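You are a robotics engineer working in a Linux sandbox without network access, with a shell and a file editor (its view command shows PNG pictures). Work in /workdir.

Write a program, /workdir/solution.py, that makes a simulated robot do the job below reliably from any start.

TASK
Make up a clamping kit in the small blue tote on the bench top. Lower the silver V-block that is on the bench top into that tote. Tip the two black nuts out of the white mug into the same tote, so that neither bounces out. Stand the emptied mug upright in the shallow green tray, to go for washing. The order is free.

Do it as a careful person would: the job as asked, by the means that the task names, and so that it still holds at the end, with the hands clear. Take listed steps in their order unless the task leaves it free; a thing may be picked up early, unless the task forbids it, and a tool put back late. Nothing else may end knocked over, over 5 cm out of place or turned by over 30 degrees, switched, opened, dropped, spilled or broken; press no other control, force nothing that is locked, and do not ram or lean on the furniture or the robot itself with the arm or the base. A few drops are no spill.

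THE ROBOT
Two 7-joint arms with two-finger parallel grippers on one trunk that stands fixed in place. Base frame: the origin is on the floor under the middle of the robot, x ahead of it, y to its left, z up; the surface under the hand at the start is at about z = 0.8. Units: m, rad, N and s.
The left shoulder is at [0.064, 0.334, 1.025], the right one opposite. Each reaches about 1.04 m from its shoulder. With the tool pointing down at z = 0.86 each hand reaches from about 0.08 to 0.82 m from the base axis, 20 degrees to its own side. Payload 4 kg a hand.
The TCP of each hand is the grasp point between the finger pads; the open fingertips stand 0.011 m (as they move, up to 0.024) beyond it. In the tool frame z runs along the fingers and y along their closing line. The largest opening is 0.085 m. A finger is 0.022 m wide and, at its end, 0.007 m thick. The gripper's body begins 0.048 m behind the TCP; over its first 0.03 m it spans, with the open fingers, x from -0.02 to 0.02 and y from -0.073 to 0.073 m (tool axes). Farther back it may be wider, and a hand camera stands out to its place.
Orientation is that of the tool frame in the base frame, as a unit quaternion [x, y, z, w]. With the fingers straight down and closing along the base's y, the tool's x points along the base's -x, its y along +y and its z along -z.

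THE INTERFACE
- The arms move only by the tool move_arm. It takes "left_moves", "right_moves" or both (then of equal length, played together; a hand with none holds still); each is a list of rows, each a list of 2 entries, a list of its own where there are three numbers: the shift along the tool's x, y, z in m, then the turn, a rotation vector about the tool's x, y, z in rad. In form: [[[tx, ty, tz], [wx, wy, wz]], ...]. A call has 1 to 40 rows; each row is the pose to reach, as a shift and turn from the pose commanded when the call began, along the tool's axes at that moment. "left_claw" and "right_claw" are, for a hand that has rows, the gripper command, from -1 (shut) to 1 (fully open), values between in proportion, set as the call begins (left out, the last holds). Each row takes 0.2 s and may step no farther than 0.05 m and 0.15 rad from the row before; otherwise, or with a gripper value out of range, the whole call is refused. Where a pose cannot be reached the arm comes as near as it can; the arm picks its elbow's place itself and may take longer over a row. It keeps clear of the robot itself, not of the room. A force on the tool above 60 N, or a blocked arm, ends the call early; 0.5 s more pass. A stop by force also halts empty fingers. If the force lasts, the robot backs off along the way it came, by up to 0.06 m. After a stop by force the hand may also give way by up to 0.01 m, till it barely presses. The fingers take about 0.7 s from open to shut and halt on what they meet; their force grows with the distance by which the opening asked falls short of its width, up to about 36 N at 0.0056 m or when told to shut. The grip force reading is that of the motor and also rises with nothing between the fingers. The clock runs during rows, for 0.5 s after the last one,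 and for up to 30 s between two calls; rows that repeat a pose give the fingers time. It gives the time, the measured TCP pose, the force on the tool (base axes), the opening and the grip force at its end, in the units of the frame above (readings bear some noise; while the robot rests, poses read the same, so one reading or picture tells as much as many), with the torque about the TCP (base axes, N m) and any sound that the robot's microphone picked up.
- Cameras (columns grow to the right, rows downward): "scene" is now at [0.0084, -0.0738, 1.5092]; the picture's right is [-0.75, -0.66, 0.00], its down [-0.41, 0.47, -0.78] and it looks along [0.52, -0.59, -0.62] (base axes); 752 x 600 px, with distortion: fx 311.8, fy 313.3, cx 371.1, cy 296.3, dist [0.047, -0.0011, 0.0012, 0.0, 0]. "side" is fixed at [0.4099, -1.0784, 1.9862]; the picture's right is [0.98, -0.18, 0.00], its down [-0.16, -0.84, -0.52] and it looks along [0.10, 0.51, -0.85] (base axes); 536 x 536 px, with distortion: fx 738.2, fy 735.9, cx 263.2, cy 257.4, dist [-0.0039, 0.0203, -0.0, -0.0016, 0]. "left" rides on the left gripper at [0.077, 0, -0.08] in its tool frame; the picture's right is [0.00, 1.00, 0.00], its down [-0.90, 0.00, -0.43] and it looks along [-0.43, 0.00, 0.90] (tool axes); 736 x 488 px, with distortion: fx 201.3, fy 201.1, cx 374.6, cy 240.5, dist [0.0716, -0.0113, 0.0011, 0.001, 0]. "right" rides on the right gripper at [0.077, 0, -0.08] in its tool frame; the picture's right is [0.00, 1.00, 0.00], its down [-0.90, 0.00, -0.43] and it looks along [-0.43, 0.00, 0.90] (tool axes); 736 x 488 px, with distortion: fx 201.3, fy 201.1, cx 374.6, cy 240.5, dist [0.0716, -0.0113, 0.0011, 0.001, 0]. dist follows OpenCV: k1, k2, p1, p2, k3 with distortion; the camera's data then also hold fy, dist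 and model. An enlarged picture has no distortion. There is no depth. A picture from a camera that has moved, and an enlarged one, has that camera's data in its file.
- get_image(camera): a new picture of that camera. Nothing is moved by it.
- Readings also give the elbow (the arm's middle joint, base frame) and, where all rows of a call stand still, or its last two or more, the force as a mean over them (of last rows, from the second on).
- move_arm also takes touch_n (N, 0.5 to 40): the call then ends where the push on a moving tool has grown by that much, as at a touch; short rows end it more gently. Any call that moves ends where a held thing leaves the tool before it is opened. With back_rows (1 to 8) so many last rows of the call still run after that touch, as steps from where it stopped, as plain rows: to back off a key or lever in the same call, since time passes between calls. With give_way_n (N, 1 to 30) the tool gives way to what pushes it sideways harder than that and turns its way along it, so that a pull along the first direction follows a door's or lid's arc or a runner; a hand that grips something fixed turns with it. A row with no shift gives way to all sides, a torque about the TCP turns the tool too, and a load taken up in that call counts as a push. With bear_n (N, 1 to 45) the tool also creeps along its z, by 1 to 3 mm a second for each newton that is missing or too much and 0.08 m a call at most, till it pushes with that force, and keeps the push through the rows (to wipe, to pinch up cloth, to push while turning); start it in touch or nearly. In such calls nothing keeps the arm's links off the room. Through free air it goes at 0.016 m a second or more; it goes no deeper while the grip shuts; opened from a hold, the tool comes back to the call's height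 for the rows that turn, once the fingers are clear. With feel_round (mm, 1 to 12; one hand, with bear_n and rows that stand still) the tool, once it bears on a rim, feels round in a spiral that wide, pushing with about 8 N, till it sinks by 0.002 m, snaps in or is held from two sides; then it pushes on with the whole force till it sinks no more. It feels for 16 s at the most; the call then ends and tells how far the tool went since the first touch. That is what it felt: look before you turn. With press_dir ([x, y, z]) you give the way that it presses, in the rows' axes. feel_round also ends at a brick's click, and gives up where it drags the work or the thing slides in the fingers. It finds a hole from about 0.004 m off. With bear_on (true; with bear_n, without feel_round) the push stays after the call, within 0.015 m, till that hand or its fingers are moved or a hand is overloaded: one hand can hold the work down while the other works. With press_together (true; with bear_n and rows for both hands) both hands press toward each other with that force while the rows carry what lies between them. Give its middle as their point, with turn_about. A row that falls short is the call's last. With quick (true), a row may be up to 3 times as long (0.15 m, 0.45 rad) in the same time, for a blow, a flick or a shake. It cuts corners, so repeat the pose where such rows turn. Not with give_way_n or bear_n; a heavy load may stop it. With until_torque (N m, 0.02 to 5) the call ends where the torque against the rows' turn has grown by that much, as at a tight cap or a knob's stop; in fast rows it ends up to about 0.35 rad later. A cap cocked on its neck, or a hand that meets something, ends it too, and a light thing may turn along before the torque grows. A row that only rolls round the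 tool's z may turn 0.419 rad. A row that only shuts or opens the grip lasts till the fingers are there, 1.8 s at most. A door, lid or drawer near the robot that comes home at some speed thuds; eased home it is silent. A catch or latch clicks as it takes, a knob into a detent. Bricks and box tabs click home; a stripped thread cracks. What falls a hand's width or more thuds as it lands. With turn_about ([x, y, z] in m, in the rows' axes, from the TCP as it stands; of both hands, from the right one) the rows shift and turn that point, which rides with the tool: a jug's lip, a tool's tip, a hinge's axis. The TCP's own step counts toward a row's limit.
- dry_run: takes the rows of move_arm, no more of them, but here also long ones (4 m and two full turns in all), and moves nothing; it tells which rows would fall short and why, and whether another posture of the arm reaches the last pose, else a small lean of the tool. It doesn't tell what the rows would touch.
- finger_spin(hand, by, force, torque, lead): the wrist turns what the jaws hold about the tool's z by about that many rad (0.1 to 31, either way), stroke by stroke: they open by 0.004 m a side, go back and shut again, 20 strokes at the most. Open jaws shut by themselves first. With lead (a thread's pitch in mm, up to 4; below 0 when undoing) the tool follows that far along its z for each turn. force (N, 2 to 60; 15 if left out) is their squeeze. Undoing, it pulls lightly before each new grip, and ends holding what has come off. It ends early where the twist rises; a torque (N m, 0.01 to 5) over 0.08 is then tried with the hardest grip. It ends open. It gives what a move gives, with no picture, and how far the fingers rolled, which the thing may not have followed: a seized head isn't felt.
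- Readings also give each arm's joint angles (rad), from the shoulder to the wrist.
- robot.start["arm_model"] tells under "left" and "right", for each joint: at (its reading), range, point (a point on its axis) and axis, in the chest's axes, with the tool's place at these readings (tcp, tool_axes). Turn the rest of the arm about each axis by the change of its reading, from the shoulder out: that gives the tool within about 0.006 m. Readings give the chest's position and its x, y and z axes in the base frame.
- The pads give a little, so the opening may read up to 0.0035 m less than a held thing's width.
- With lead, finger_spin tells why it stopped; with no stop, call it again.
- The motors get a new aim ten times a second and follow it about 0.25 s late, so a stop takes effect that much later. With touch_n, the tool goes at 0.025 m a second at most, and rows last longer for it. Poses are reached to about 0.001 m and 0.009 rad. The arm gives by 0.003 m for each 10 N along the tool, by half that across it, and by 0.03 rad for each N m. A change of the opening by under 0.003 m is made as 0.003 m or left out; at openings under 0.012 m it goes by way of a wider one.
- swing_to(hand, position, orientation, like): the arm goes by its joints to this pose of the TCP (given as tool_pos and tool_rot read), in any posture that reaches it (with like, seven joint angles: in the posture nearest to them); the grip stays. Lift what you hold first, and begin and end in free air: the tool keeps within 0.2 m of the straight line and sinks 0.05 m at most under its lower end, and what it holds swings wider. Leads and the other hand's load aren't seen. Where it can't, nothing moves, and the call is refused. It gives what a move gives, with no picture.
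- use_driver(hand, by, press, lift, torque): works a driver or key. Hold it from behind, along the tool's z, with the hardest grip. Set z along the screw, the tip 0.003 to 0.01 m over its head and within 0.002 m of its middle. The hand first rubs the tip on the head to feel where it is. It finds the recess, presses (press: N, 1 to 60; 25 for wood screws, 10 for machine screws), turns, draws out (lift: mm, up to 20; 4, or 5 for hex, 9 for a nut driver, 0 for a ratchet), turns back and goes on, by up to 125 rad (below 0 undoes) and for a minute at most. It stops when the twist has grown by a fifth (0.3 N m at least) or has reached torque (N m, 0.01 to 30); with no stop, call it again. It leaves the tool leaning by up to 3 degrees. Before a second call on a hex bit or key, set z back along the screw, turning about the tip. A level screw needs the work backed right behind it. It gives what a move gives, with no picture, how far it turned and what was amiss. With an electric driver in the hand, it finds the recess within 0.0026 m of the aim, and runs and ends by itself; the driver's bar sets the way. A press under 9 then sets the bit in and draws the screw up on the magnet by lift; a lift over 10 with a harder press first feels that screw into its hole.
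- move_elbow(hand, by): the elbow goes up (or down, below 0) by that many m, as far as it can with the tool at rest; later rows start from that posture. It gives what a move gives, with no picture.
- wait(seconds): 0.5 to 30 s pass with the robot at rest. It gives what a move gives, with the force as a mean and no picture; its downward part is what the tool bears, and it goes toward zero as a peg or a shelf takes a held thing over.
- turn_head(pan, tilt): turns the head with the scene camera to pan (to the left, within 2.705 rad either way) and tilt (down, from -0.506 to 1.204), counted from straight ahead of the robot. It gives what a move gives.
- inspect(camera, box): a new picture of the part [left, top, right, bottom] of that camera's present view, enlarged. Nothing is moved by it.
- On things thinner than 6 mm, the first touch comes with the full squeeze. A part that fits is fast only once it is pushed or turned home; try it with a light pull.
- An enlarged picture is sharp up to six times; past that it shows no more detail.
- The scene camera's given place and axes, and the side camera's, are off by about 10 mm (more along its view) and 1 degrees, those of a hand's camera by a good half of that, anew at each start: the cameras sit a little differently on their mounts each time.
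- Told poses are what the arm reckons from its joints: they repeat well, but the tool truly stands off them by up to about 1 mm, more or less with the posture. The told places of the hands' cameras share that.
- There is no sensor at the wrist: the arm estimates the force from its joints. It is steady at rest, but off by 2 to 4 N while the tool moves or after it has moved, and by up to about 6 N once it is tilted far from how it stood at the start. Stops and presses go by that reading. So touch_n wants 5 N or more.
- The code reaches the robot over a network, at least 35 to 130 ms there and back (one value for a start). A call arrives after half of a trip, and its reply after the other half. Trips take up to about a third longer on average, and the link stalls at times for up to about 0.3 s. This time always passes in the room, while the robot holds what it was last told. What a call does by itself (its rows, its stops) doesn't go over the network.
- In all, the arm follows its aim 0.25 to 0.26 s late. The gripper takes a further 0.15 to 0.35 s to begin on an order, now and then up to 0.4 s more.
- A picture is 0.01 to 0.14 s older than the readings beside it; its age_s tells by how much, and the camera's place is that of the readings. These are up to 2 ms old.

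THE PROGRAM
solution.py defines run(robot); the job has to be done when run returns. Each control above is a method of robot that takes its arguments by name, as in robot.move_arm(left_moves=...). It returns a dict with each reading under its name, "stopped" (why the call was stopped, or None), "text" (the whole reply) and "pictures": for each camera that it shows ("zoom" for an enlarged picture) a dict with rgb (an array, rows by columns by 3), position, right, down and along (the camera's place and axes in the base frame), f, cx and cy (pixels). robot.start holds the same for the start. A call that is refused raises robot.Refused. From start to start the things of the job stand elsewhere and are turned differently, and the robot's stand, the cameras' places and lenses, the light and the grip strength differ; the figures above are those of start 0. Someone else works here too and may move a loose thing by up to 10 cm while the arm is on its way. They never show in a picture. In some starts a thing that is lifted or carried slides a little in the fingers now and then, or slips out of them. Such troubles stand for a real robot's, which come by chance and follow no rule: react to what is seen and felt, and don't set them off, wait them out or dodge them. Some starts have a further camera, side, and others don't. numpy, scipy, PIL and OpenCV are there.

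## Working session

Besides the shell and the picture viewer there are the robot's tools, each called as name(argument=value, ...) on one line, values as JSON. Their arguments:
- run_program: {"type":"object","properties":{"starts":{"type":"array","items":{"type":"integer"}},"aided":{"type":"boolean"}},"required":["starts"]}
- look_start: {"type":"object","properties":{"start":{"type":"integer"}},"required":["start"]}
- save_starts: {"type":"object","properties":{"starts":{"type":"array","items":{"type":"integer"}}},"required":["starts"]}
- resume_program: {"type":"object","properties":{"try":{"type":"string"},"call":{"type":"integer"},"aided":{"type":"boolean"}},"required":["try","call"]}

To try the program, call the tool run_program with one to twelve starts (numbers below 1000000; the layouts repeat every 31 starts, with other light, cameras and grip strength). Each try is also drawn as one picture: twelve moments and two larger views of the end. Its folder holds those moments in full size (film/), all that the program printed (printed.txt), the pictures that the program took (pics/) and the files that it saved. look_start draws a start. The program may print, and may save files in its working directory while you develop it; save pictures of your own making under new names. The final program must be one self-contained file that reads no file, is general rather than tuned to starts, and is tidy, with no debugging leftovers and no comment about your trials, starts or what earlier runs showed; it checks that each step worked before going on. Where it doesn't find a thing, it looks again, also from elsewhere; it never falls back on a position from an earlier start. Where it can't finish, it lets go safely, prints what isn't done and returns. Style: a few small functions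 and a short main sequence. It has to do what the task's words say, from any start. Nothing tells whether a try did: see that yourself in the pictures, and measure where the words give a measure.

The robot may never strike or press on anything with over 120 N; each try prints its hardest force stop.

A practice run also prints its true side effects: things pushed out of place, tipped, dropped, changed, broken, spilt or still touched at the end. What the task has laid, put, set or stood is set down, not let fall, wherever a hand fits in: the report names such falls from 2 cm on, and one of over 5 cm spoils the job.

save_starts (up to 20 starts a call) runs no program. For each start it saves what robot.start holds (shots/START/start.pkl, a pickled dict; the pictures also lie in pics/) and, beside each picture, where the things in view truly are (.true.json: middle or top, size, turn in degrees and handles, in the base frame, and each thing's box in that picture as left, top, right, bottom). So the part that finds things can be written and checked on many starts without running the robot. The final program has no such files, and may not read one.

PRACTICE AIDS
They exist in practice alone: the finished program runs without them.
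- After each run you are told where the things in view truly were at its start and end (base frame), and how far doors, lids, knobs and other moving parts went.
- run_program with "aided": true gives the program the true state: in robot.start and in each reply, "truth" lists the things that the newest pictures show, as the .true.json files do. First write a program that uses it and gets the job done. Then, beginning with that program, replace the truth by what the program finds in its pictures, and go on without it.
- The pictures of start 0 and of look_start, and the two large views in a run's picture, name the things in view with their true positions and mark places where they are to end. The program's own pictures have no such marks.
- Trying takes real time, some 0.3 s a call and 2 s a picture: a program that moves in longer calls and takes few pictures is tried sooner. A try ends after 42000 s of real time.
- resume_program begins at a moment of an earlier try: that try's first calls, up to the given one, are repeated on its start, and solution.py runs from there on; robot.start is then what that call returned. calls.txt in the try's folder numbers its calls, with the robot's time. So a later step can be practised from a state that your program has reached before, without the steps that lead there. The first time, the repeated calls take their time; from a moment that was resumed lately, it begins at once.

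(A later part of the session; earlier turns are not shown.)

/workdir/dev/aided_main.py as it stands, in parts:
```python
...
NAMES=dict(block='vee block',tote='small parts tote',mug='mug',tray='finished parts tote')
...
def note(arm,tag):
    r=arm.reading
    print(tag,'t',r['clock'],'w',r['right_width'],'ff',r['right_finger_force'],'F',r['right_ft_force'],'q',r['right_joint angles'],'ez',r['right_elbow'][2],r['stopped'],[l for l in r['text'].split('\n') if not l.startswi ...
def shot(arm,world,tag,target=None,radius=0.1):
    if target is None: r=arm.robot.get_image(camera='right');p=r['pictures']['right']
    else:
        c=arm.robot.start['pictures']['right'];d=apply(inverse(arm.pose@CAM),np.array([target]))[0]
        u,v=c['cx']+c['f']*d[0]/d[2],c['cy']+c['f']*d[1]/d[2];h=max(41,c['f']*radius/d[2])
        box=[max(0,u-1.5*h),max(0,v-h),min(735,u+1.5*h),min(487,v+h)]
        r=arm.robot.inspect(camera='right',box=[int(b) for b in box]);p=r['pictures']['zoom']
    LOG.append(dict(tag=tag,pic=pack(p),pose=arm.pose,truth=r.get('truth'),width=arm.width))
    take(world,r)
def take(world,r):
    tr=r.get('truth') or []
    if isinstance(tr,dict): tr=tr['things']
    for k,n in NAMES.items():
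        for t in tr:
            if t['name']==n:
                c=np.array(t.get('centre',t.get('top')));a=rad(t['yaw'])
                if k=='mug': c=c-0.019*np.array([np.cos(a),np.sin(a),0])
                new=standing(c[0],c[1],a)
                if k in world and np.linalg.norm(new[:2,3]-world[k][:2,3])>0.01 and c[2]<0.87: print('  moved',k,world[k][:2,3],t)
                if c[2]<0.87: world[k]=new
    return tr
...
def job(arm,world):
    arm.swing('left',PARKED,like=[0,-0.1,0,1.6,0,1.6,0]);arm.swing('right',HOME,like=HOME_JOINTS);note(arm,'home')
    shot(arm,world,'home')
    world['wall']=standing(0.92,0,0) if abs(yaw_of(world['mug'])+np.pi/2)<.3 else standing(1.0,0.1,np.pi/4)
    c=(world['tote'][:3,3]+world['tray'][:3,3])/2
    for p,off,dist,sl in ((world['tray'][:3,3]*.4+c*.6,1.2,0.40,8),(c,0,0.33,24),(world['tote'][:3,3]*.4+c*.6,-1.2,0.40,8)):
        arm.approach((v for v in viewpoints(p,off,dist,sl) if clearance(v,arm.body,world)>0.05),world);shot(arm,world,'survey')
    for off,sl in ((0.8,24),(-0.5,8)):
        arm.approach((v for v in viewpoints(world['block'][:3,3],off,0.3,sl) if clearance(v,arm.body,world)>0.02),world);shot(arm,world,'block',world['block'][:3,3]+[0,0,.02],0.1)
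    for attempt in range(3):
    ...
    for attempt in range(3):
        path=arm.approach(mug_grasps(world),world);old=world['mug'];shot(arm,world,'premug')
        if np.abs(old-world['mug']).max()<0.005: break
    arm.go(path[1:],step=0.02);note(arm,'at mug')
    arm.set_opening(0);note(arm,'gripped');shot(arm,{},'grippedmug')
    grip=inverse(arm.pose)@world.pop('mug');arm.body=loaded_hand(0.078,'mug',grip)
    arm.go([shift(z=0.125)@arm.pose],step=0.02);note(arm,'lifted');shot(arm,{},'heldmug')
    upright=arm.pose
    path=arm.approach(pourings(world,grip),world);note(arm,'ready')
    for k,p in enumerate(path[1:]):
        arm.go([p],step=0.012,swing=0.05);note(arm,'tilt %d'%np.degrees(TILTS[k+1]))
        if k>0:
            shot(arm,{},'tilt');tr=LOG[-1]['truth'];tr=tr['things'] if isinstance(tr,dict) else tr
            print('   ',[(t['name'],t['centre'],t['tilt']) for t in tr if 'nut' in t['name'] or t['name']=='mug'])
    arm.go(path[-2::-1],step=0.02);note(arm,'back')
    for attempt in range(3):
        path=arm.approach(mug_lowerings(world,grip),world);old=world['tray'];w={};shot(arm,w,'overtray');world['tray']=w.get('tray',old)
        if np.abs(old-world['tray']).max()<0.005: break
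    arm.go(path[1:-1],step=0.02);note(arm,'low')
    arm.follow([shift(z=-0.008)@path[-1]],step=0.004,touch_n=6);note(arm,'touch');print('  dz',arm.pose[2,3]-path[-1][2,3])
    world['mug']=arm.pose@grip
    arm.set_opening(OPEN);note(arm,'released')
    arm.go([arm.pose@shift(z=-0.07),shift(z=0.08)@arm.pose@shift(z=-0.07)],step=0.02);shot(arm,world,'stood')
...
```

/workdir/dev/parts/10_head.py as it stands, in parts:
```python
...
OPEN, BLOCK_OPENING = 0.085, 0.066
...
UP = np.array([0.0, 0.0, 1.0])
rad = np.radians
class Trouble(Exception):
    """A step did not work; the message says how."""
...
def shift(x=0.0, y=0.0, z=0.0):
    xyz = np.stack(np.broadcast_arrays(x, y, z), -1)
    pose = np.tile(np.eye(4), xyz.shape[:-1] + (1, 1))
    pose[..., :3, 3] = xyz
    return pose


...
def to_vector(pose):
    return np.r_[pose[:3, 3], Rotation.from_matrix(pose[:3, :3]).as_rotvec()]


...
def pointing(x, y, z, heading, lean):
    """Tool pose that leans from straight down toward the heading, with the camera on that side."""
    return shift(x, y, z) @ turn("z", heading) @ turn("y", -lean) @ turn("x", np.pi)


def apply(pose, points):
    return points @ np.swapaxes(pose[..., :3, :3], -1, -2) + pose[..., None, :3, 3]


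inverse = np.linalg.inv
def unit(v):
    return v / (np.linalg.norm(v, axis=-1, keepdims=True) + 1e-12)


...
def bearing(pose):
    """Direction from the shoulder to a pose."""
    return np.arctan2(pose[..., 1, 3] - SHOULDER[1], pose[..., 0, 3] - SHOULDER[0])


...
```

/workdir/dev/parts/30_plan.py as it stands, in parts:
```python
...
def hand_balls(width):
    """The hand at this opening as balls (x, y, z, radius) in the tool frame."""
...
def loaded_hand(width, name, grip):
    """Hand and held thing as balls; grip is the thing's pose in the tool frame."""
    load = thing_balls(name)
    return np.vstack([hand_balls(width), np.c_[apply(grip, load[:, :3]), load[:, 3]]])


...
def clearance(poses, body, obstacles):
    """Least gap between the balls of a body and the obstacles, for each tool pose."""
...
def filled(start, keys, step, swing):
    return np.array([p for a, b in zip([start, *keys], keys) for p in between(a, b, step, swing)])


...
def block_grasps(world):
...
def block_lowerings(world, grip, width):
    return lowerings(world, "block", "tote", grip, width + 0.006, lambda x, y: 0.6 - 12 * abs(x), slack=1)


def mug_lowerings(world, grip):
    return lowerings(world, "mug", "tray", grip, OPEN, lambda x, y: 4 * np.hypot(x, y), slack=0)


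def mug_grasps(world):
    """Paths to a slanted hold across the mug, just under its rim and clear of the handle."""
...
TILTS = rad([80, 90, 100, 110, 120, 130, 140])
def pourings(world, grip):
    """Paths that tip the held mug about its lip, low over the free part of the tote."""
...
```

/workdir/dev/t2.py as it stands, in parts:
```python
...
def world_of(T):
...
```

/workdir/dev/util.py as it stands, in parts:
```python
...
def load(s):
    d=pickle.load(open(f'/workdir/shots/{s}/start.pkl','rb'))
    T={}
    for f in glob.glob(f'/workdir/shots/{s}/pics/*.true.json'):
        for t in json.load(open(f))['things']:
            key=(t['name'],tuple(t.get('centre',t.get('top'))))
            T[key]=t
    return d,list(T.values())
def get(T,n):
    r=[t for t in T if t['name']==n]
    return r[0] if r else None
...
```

View /workdir/dev/m.png

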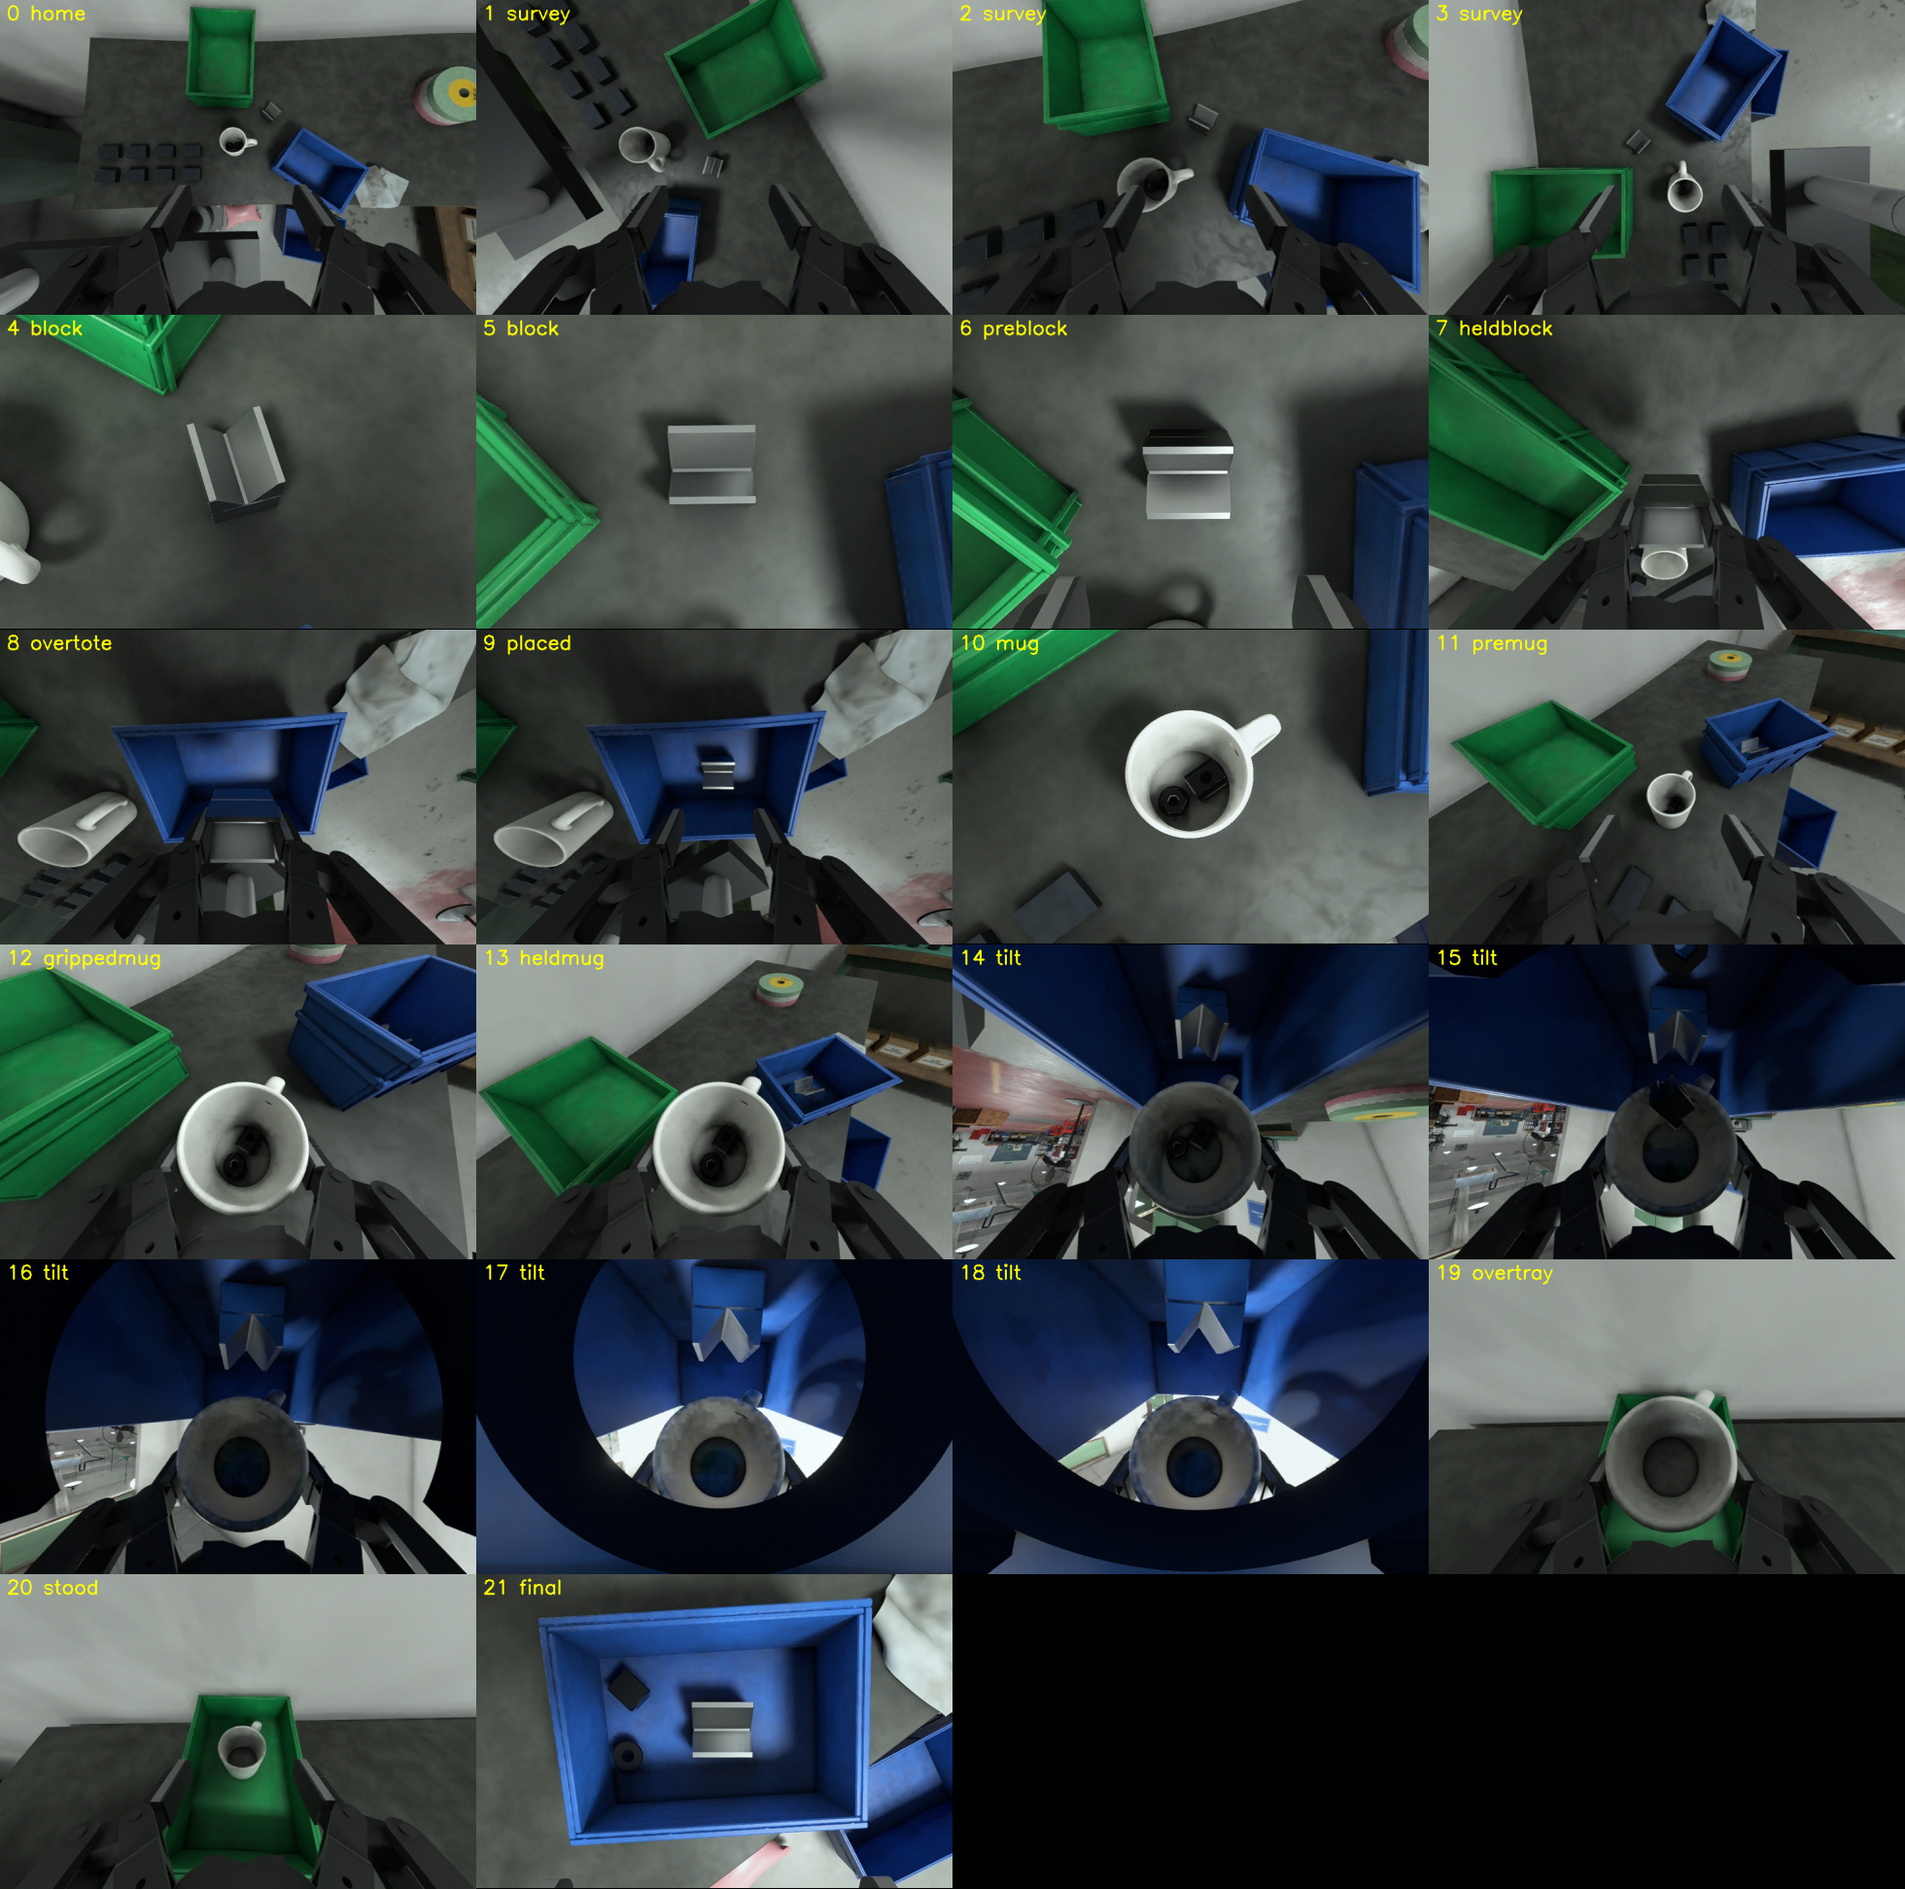

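```bash
cd /workdir/dev; cat > parts/40_arm.py <<'E'

# ---------------------------------------------------------------- the arm

HOME = pointing(0.40, -0.40, 1.17, 0, rad(32))
HOME_JOINTS = [0.0, -0.2, 0.0, 1.6, 0.0, 1.2, 0.0]
PARKED = pointing(0.27, 0.36, 1.2, 0, 0)
PARKED_JOINTS = [0.0, -0.1, 0.0, 1.6, 0.0, 1.6, 0.0]


class Arm:
    """The right arm and its gripper."""

    def __init__(self, robot):
        self.robot, self.reading = robot, robot.start
        self.body = hand_balls(OPEN)
        model, chest = robot.start["arm_model"]["right"], np.array(robot.start["chest position"])
        self.points, self.axes = model["point"] + chest, unit(np.array(model["axis"]))
        self.zero, self.limits = np.array(model["at"]), np.array(model["range"]).T
        self.tool = shift(*model["tcp"] + chest)
        self.tool[:3, :3] = np.transpose(model["tool_axes"])

    @property
    def pose(self):
        pose = shift(*self.reading["right_tool_pos"])
        pose[:3, :3] = Rotation.from_quat(self.reading["right_tool_rot"]).as_matrix()
        return pose

    @property
    def width(self):
        return self.reading["right_width"]

    def links(self, joints):
        """Tool pose, joint places and joint axes at these joint angles."""
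        spins = np.tile(np.eye(4), (7, 1, 1))
        spins[:, :3, :3] = Rotation.from_rotvec(self.axes * (joints - self.zero)[:, None]).as_matrix()
        chain = np.array(list(itertools.accumulate(shift(*self.points.T) @ spins @ shift(*-self.points.T), np.matmul)))
        points = apply(chain, self.points[:, None])[:, 0]
        return chain[-1] @ self.tool, points, np.einsum("nij,nj->ni", chain[:, :3, :3], self.axes)

    def ease(self, keys):
        """Least room that the joints, and the elbow over the bench, would keep on the way through these poses."""
        joints, room = np.array(self.reading["right_joint angles"]), []
        for pose in filled(self.pose, keys, 0.02, 0.06):
            tool, points, axes = self.links(joints)
            jacobian = np.vstack([np.cross(axes, tool[:3, 3] - points).T, axes.T])
            miss = np.r_[pose[:3, 3] - tool[:3, 3], to_vector(pose @ inverse(tool))[3:]]
            joints = joints + jacobian.T @ np.linalg.solve(jacobian @ jacobian.T + 1e-4 * np.eye(6), miss)
            room.append(min(*joints - self.limits[0], *self.limits[1] - joints, 3 * (points[3, 2] - 1.08)))
        self.last = joints
        return min(room[len(room) // 4:])

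    def rows(self, poses):
        return [to_vector(step).reshape(2, 3).tolist() for step in inverse(self.pose) @ poses]

    def can_follow(self, keys):
        poses = filled(self.pose, keys, 0.15, 0.4)
        try:
            return "fall short" not in self.robot.dry_run(right_moves=self.rows(poses))["text"]
        except self.robot.Refused:
            return False

    def follow(self, keys, step=0.035, swing=0.11, **options):
        """Move through the poses; returns why the arm stopped early, or None."""
        poses = filled(self.pose, keys, step, swing)
        for part in np.array_split(poses, len(poses) // 26 + 1):
            self.reading = self.robot.move_arm(right_moves=self.rows(part), **options)
            if self.reading["stopped"]:
                return self.reading["stopped"]

    def go(self, keys, **options):
        stopped = self.follow(keys, **options)
        if stopped:
            raise Trouble(f"the arm stopped: {stopped}")

    def set_opening(self, width):
        claw = float(np.clip(2 * width / OPEN - 1, -1, 1))
        self.reading = self.robot.move_arm(right_moves=[[[0, 0, 0], [0, 0, 0]]] * 3, right_claw=claw)
        self.body = hand_balls(self.width)

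    def swing(self, hand, pose, like):
        quaternion = Rotation.from_matrix(pose[:3, :3]).as_quat().tolist()
        self.reading = self.robot.swing_to(hand=hand, position=pose[:3, 3].tolist(), orientation=quaternion, like=like)

    def ways(self, start, obstacles, upright):
        """Yield key poses of free ways to a pose: straight, then by higher places where the wrist unwinds."""
        here = self.pose
        least = min(0.02, clearance(np.array([here, start]), self.body, obstacles).min() - 0.002)
        lean = np.arccos(-here[2, 2]) if upright is not None else rad(30)
        ways = [[]]
        for rise, share in itertools.product((0.0, 0.06, 0.12), (0.5, 0.9)):
            via = shift(*(1 - share) * here[:3, 3] + share * start[:3, 3] + rise * UP)
            ways.append([pointing(*via[:3, 3], bearing(via), lean)])
        ways.append([pointing(0.5, -0.4, 1.1, 0, lean)])
        for way in ways:
            poses = filled(here, [*way, start], 0.02, 0.1)
            level = upright is None or (poses @ upright)[:, 2, 2].min() > np.cos(TILTS[0] + 0.05)
            if level and clearance(poses, self.body, obstacles).min() > least:
                yield [*way, start]

    def approach(self, paths, obstacles, upright=None):
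        """Go to the start of the first path that the arm can follow at ease, else of the easiest; returns the path.

        upright is the pose, in the tool frame, of a held mug that must not be tipped on the way.
        """
        def options():
            tight = []
            for path in paths:
                for way in self.ways(path[0], obstacles, upright):
                    tight.append((self.ease([*way, *path]), way, path))
                    if tight[-1][0] > 0.15:
                        yield tight.pop()
            yield from sorted(tight, key=lambda option: -option[0])[:12]

        for _, way, path in options():
            if self.can_follow([*way, *path]):
                self.go(way)
                return path
        raise Trouble("found no way that the arm can reach")
E
sed -i 's/^TILTS = .*/TILTS = rad([80, 90, 98, 106, 114, 122, 130])/' parts/30_plan.py
cat > t6.py <<'E'
import time,sys
from t2 import *
exec(open('parts/40_arm.py').read())
class Sim(Arm):
    def can_follow(s,k): return True
    def follow(s,keys,**o):
        s.e=s.ease(keys);s.reading=dict(s.reading);s.reading['right_joint angles']=s.last
        s.reading['right_tool_pos']=keys[-1][:3,3];s.reading['right_tool_rot']=Rotation.from_matrix(keys[-1][:3,:3]).as_quat()
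        s.n=len(keys)
class Rb: pass
def counted(g,c):
    for p in g:
        c[0]+=1;yield p
for s in eval(sys.argv[1]):
    d,T=load(s);w=world_of(T);t0=time.time();r=Rb();r.start=d;a=Sim(r)
    a.reading=dict(d);a.reading['right_joint angles']=[-0.073, -0.316, 0.19, 1.859, -0.091, 1.054, 0.29];a.reading['right_tool_pos']=HOME[:3,3];a.reading['right_tool_rot']=Rotation.from_matrix(HOME[:3,:3]).as_quat()
    o=f'{s:2d}'
    def do(tag,g,up=None):
        global o
        c=[0];p=a.approach(counted(g,c),w,up);e=a.e;n=a.n;a.go(p[1:]);q=a.last
        o+=f'|{tag} #{c[0]}{"v" if n>1 else ""} e{min(e,a.e):.2f} {q[4]:.1f},{q[5]:.1f},{q[6]:.1f} z{a.links(q)[1][3,2]:.2f}';return p
    a.body=hand_balls(.066);g=do('pick',block_grasps(w));grip=inverse(g[-1])@w.pop('block');a.body=loaded_hand(.05,'block',grip);a.go(g[-2::-1])
    p=do('put',block_lowerings(w,grip,.05));w['block']=p[-1]@grip;a.go(p[-2::-1]);a.body=hand_balls(OPEN)
    a.go([HOME])
    g=do('mug',mug_grasps(w));grip=inverse(g[-1])@w.pop('mug');a.body=loaded_hand(.078,'mug',grip);a.go([shift(z=.125)@a.pose])
    p=do('pour',pourings(w,grip),grip);a.go(p[-2::-1])
    do('tray',mug_lowerings(w,grip))
    print(o,'t%.0f'%(time.time()-t0),flush=True)
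E
export OMP_NUM_THREADS=1; (python3 t6.py 'range(0,16)' > a.txt 2>&1 &) ; python3 t6.py 'range(16,31)' > b.txt 2>&1; sleep 15; cat a.txt b.txt
```

```text
 0|pick #1 e0.66 -0.2,1.1,-0.3 z1.30|put #1 e0.77 -0.2,0.8,0.2 z1.36|mug #1 e0.33 -0.1,0.2,-1.4 z1.21|pour #1v e0.15 -0.9,1.5,-0.6 z1.26|tray #1v e0.71 0.3,-0.4,-0.4 z1.31 t5
 1|pick #1 e0.34 -0.3,1.1,0.1 z1.19|put #1 e0.61 -0.3,0.9,0.1 z1.30|mug #1 e0.34 1.7,1.5,-2.7 z1.28|pour #7v e0.29 2.5,1.7,-0.0 z1.28|tray #1v e0.21 0.6,0.4,0.8 z1.14 t13
 2|pick #1 e0.26 -0.8,1.0,1.0 z1.16|put #1 e0.54 -0.6,0.6,0.2 z1.38|mug #1 e0.25 0.5,1.4,-2.1 z1.23|pour #1v e0.31 0.4,1.3,1.0 z1.17|tray #1v e0.73 -0.8,-0.4,1.0 z1.31 t5
 3|pick #1 e0.28 -0.3,0.8,-0.1 z1.17|put #1 e0.60 -0.3,0.9,0.5 z1.30|mug #1 e0.32 -0.2,0.2,-1.3 z1.20|pour #1v e0.36 1.9,1.7,0.5 z1.25|tray #1v e0.30 1.2,0.2,0.1 z1.18 t5
 4|pick #1 e0.43 -0.3,1.1,0.2 z1.22|put #1 e0.36 -0.4,1.3,0.4 z1.19|mug #1 e0.36 0.2,0.2,-1.6 z1.22|pour #6v e0.20 2.5,0.7,-0.9 z1.22|tray #1v e0.26 1.6,-0.4,-0.9 z1.27 t11
 5|pick #1 e0.57 -0.1,1.2,-0.3 z1.27|put #1 e0.43 -0.1,1.3,0.8 z1.23|mug #1 e0.17 -0.8,0.3,-0.8 z1.15|pour #1v e0.46 2.4,1.3,0.4 z1.28|tray #1v e0.68 1.6,0.9,-2.3 z1.30 t5
 6|pick #1 e0.36 -0.2,1.4,-0.3 z1.19|put #1 e0.72 -0.2,0.7,0.6 z1.37|mug #1 e0.38 0.1,0.1,-1.4 z1.22|pour #1v e0.22 -0.2,1.3,-1.1 z1.14|tray #1v e0.48 1.7,1.1,-2.1 z1.23 t4
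 7|pick #1 e0.51 -0.3,0.8,0.0 z1.25|put #1 e0.33 -0.4,1.1,-0.6 z1.18|mug #1 e0.34 1.7,1.5,-2.7 z1.29|pour #4 e0.28 1.8,1.6,0.6 z1.16|tray #1v e0.61 2.3,0.9,-2.2 z1.27 t8
 8|pick #1 e0.33 -0.4,1.3,0.1 z1.18|put #1 e0.69 -0.5,0.8,0.2 z1.35|mug #1 e0.27 0.3,0.3,-1.8 z1.24|pour #1v e0.37 -1.5,1.0,-0.4 z1.30|tray #8v e-2.89 -1.3,0.5,-3.8 z1.29 t15
 9|pick #1 e0.25 -0.6,0.8,0.5 z1.16|put #1 e0.44 -0.6,0.5,0.8 z1.40|mug #1 e0.21 1.6,1.5,-2.8 z1.30|pour #2v e0.22 -1.3,1.5,-0.2 z1.31|tray #1v e0.67 -0.0,-0.5,0.3 z1.31 t6
10|pick #1 e0.69 -0.3,0.9,0.5 z1.35|put #1 e0.43 -0.4,1.3,0.2 z1.23|mug #1 e0.31 0.1,0.2,-1.6 z1.22|pour #3v e0.16 0.1,-1.4,2.0 z1.25|tray #1v e0.49 0.6,-0.8,-0.8 z1.30 t7
11|pick #1 e0.18 -0.5,1.3,0.4 z1.13|put #1 e0.51 -0.6,0.9,0.4 z1.28|mug #1 e0.31 0.6,0.3,-2.0 z1.25|pour #2v e0.29 1.4,1.8,1.0 z1.20|tray #1v e0.18 0.5,0.5,1.0 z1.13 t6
12|pick #1 e0.58 -0.2,1.2,0.9 z1.27|put #1 e0.43 -0.4,1.3,0.2 z1.23|mug #1 e0.29 0.2,0.2,-1.7 z1.23|pour #3v e0.16 1.4,1.9,0.8 z1.12|tray #1v e0.15 0.7,0.4,0.8 z1.12 t8
13|pick #1 e0.44 -0.2,1.3,-1.4 z1.23|put #1 e0.64 -0.1,0.9,-0.5 z1.34|mug #1 e0.27 -0.5,0.3,-1.0 z1.18|pour #1v e0.17 0.3,-0.1,-2.0 z1.11|tray #2v e0.52 1.7,1.4,-2.3 z1.25 t6
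14|pick #1 e0.33 -0.3,1.0,0.3 z1.18|put #1 e0.62 -0.3,0.8,-0.2 z1.31|mug #1 e0.32 0.4,0.2,-1.9 z1.24|pour #5v e0.19 0.7,-1.1,-2.7 z1.31|tray #1v e0.56 2.4,0.8,-2.0 z1.26 t10
15|pick #1 e0.34 -0.5,1.2,0.6 z1.19|put #1 e0.60 -0.5,1.0,0.6 z1.29|mug #1 e0.32 0.5,0.2,-2.0 z1.25|pour #1v e0.24 1.8,1.8,0.4 z1.23|tray #1v e0.60 1.8,1.2,-2.3 z1.27 t5
16|pick #1 e0.43 -0.4,1.3,0.5 z1.23|put #1 e0.63 -0.5,0.8,0.2 z1.36|mug #2v e0.28 0.9,1.1,-2.8 z1.34|pour #2v e0.13 -1.5,1.6,-0.2 z1.32|tray #1v e0.58 -1.0,0.8,2.2 z1.28 t8
17|pick #1 e0.34 -0.5,1.3,0.9 z1.18|put #1 e0.69 -0.6,0.8,0.6 z1.34|mug #1 e0.20 1.6,1.6,-2.9 z1.29|pour #1v e0.18 1.7,1.9,0.3 z1.27|tray #1v e0.32 -0.7,0.2,-0.5 z1.18 t5
18|pick #1 e0.46 -0.2,1.3,-1.0 z1.24|put #1 e0.66 -0.1,0.9,0.1 z1.35|mug #1 e0.28 -0.5,0.3,-1.0 z1.18|pour #1v e0.16 -0.5,1.3,-1.1 z1.18|tray #1v e0.58 0.9,-0.2,0.1 z1.27 t5
19|pick #1 e0.33 -0.4,1.1,0.3 z1.18|put #1 e0.53 -0.5,1.2,-1.2 z1.25|mug #1 e0.31 1.5,1.0,-2.7 z1.34|pour #1v e0.25 0.1,-0.7,-2.0 z1.14|tray #8v e-2.82 -1.4,0.7,-4.1 z1.28 t14
20|pick #2v e0.09 0.0,0.4,-0.1 z1.10|put #1 e0.22 0.1,0.6,-0.1 z1.14|mug #1 e0.42 2.4,0.6,-2.6 z1.31|pour #1v e0.32 2.1,1.0,0.4 z1.18|tray #1v e0.42 2.4,0.6,-2.3 z1.29 t8
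21|pick #1 e0.45 -0.4,1.3,1.2 z1.23|put #1 e0.57 -0.6,1.0,0.3 z1.31|mug #1v e0.17 1.4,1.0,-2.9 z1.35|pour #1v e0.18 -1.5,1.4,-0.4 z1.31|tray #1v e0.49 0.2,-0.5,-0.8 z1.29 t5
22|pick #1 e0.64 -0.4,0.4,0.5 z1.29|put #1 e0.19 -0.5,1.0,0.3 z1.13|mug #1 e0.39 1.8,1.4,-2.5 z1.27|pour #1 e0.39 2.3,1.1,0.5 z1.21|tray #2v e0.50 2.1,0.8,-2.2 z1.28 t6
23|pick #1 e0.65 -0.4,1.1,-1.0 z1.29|put #1 e0.76 -0.2,0.8,-0.3 z1.37|mug #1 e0.24 -0.2,0.3,-1.3 z1.20|pour #1v e0.24 -1.4,0.5,-0.3 z1.23|tray #1v e0.48 1.3,1.5,-2.5 z1.28 t5
24|pick #1 e0.40 -0.3,0.7,0.3 z1.20|put #1 e0.39 -0.3,1.2,0.7 z1.20|mug #1 e0.33 -0.3,0.2,-1.2 z1.20|pour #1v e0.18 2.6,1.4,0.9 z1.19|tray #1v e0.38 2.5,0.9,-1.9 z1.23 t5
25|pick #1 e0.17 -0.4,1.5,-0.2 z1.13|put #1 e0.53 -0.4,0.9,0.6 z1.31|mug #1 e0.27 -0.1,0.3,-1.5 z1.21|pour #1v e0.14 2.1,1.8,0.4 z1.23|tray #4v e0.46 2.6,0.8,-1.8 z1.22 t9
26|pick #1 e0.35 -0.5,1.1,0.7 z1.19|put #1 e0.40 -0.5,1.3,-0.6 z1.20|mug #1 e0.15 1.5,1.4,-2.9 z1.32|pour #5v e0.45 2.6,1.5,0.8 z1.22|tray #1v e0.45 2.4,0.5,-1.7 z1.22 t10
27|pick #1 e0.34 -0.2,1.3,-0.4 z1.19|put #1 e0.64 -0.2,0.9,0.2 z1.31|mug #1 e0.32 -0.3,0.2,-1.2 z1.20|pour #1v e0.31 1.4,1.7,0.8 z1.23|tray #1v e0.41 0.8,0.0,0.2 z1.21 t5
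28|pick #1 e0.45 -0.1,1.1,1.6 z1.23|put #1 e0.55 -0.4,1.1,0.5 z1.26|mug #1 e0.27 1.6,1.4,-2.8 z1.32|pour #1v e0.31 1.9,1.7,0.4 z1.24|tray #1v e0.43 2.6,0.7,-2.0 z1.24 t5
29|pick #1 e0.57 -0.3,1.2,2.2 z1.27|put #1 e0.37 -0.7,1.4,-0.1 z1.21|mug #2 e0.17 1.2,1.4,-2.9 z1.32|pour #1v e0.16 1.1,-1.2,2.5 z1.29|tray #1v e0.41 0.6,-0.9,-1.0 z1.27 t6
30|pick #2 e0.19 0.4,0.6,-0.7 z1.14|put #1 e0.17 0.2,0.8,0.1 z1.12|mug #1 e0.24 -0.3,-0.4,-0.1 z1.32|pour #14v e0.05 -0.6,-0.8,-2.4 z1.22|tray #7v e-1.00 -1.7,-0.2,1.8 z1.22 t33
```

```bash
cd /workdir/dev; python3 - <<'E'
s=open('parts/40_arm.py').read()
s=s.replace("""                self.go(way)
                return path
""","""                self.way_back = [*way[-2::-1], self.pose]
                self.go(way)
                return path
""")
open('parts/40_arm.py','w').write(s)
s=open('aided_main.py').read()
s=s.replace("arm.swing('left',PARKED,like=[0,-0.1,0,1.6,0,1.6,0]);arm.swing('right',HOME,like=HOME_JOINTS)","arm.swing('left',PARKED,PARKED_JOINTS);arm.swing('right',HOME,HOME_JOINTS)")
s=s.replace("path=arm.approach(pourings(world,grip),world)","path=arm.approach(pourings(world,grip),world,grip)")
s=s.replace("note(arm,'ready')","note(arm,'ready');shot(arm,{},'ready')")
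s=s.replace("arm.go(path[-2::-1],step=0.02);note(arm,'back')","arm.go([*path[-2::-1],*arm.way_back],step=0.025);note(arm,'back');shot(arm,world,'poured')")
s=s.replace("if k>0:\n            shot","if k in (2,5):\n            shot")
s=s.replace("""    take(world,r)
def take""","""    tr=take(world,r)
    for t in tr:
        if t['name'] in ('vee block','mug') and t['centre'][2]>0.87: print('    held',t['name'],(apply(inverse(arm.pose),np.array([t['centre']]))[0]*1e3).round(),t['tilt'])
    for t in tr:
        if t['name'] in NAMES.values():
            c=np.array(t.get('centre',t.get('top')))
            if t['name'] in SEEN and np.linalg.norm(c-SEEN[t['name']][0])>0.004 and (c[2]<0.87 or 'tote' in t['name']): print('   ~~',tag,t['name'],SEEN[t['name']],'->',c,t['yaw'],t.get('tilt'))
            SEEN[t['name']]=(c,t['yaw'],tag)
SEEN={}
def take""")
s=s.replace("""                if k in world and np.linalg.norm(new[:2,3]-world[k][:2,3])>0.01 and c[2]<0.87: print('  moved',k,world[k][:2,3],t)
                if c[2]<0.87: world[k]=new""","""                if c[2]<0.87 or k in('tote','tray'): world[k]=new""")
s=s.replace("""r['stopped'],[l for l""","""str(r['stopped'])[:90],[l for l""")
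open('aided_main.py','w').write(s)
E
python3 - <<'E'
import sys;sys.path.insert(0,'/workdir/dev')
from util import *
d,T=load(0)
for t in T: print(t)
import numpy as np
for n in ('vee block','small parts tote','mug','finished parts tote'):
    P=np.array([ (lambda t:t.get('centre',t.get('top')))(get(load(s)[1],n)) for s in range(31)]);print(n,P.min(0),P.max(0))
E
cat parts/10_head.py parts/30_plan.py parts/40_arm.py aided_main.py > ../solution.py
```

```text
{'name': 'vee block', 'centre': [0.623, -0.506, 0.82], 'size': [0.05, 0.044, 0.04], 'yaw': 45.0, 'tilt': 0, 'foot_top_z': [0.8, 0.84], 'box': [143, 244, 193, 279]}
{'name': 'small parts tote', 'centre': [0.424, -0.622, 0.85], 'size': [0.2, 0.14, 0.1], 'yaw': 54.0, 'tilt': 0, 'foot_top_z': [0.8, 0.9], 'box': [-14, 86, 136, 247]}
{'name': 'mug', 'centre': [0.51, -0.394, 0.847], 'size': [0.116, 0.078, 0.095], 'yaw': -90.0, 'tilt': 0, 'foot_top_z': [0.8, 0.895], 'handles': [[0.51, -0.448, 0.855]], 'box': [148, 191, 240, 246]}
{'name': 'flange nut', 'centre': [0.51, -0.36, 0.815], 'size': [0.027, 0.027, 0.016], 'yaw': -90.0, 'tilt': 0, 'foot_top_z': [0.807, 0.823]}
{'name': 'finished parts tote', 'top': [0.799, -0.34, 0.805], 'size': [0.264, 0.184], 'yaw': 177.0}
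{'name': 'die block', 'centre': [0.49, -0.046, 0.81], 'size': [0.06, 0.04, 0.02], 'yaw': -88.0, 'tilt': 0, 'foot_top_z': [0.8, 0.82], 'box': [360, 192, 390, 213]}
{'name': 'die block', 'centre': [0.41, -0.047, 0.81], 'size': [0.06, 0.04, 0.02], 'yaw': -89.0, 'tilt': 0, 'foot_top_z': [0.8, 0.82], 'box': [358, 150, 391, 174]}
{'name': 'die block', 'centre': [0.49, -0.135, 0.81], 'size': [0.06, 0.04, 0.02], 'yaw': -89.0, 'tilt': 0, 'foot_top_z': [0.8, 0.82], 'box': [317, 191, 349, 213]}
{'name': 'die block', 'centre': [0.41, -0.135, 0.81], 'size': [0.06, 0.04, 0.02], 'yaw': -90.0, 'tilt': 0, 'foot_top_z': [0.8, 0.82], 'box': [312, 150, 346, 174]}
{'name': 'die block', 'centre': [0.49, 0.042, 0.81], 'size': [0.06, 0.04, 0.02], 'yaw': -88.0, 'tilt': 0, 'foot_top_z': [0.8, 0.82], 'box': [401, 191, 432, 213]}
{'name': 'die block', 'centre': [0.41, 0.043, 0.81], 'size': [0.06, 0.04, 0.02], 'yaw': -93.0, 'tilt': 0, 'foot_top_z': [0.8, 0.82], 'box': [404, 149, 439, 174]}
{'name': 'die block', 'centre': [0.49, -0.227, 0.81], 'size': [0.06, 0.04, 0.02], 'yaw': -86.0, 'tilt': 0, 'foot_top_z': [0.8, 0.82], 'box': [270, 191, 307, 214]}
{'name': 'die block', 'centre': [0.411, -0.228, 0.81], 'size': [0.06, 0.04, 0.02], 'yaw': -91.0, 'tilt': 0, 'foot_top_z': [0.8, 0.82], 'box': [260, 150, 300, 174]}
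vee block [ 0.456 -0.752  0.82 ] [ 1.003 -0.065  0.82 ]
small parts tote [ 0.34  -0.832  0.85 ] [ 0.942 -0.284  0.85 ]
mug [ 0.402 -0.488  0.847] [ 0.746 -0.154  0.847]
finished parts tote [ 0.592 -0.433  0.805] [0.799 0.207 0.805]
```

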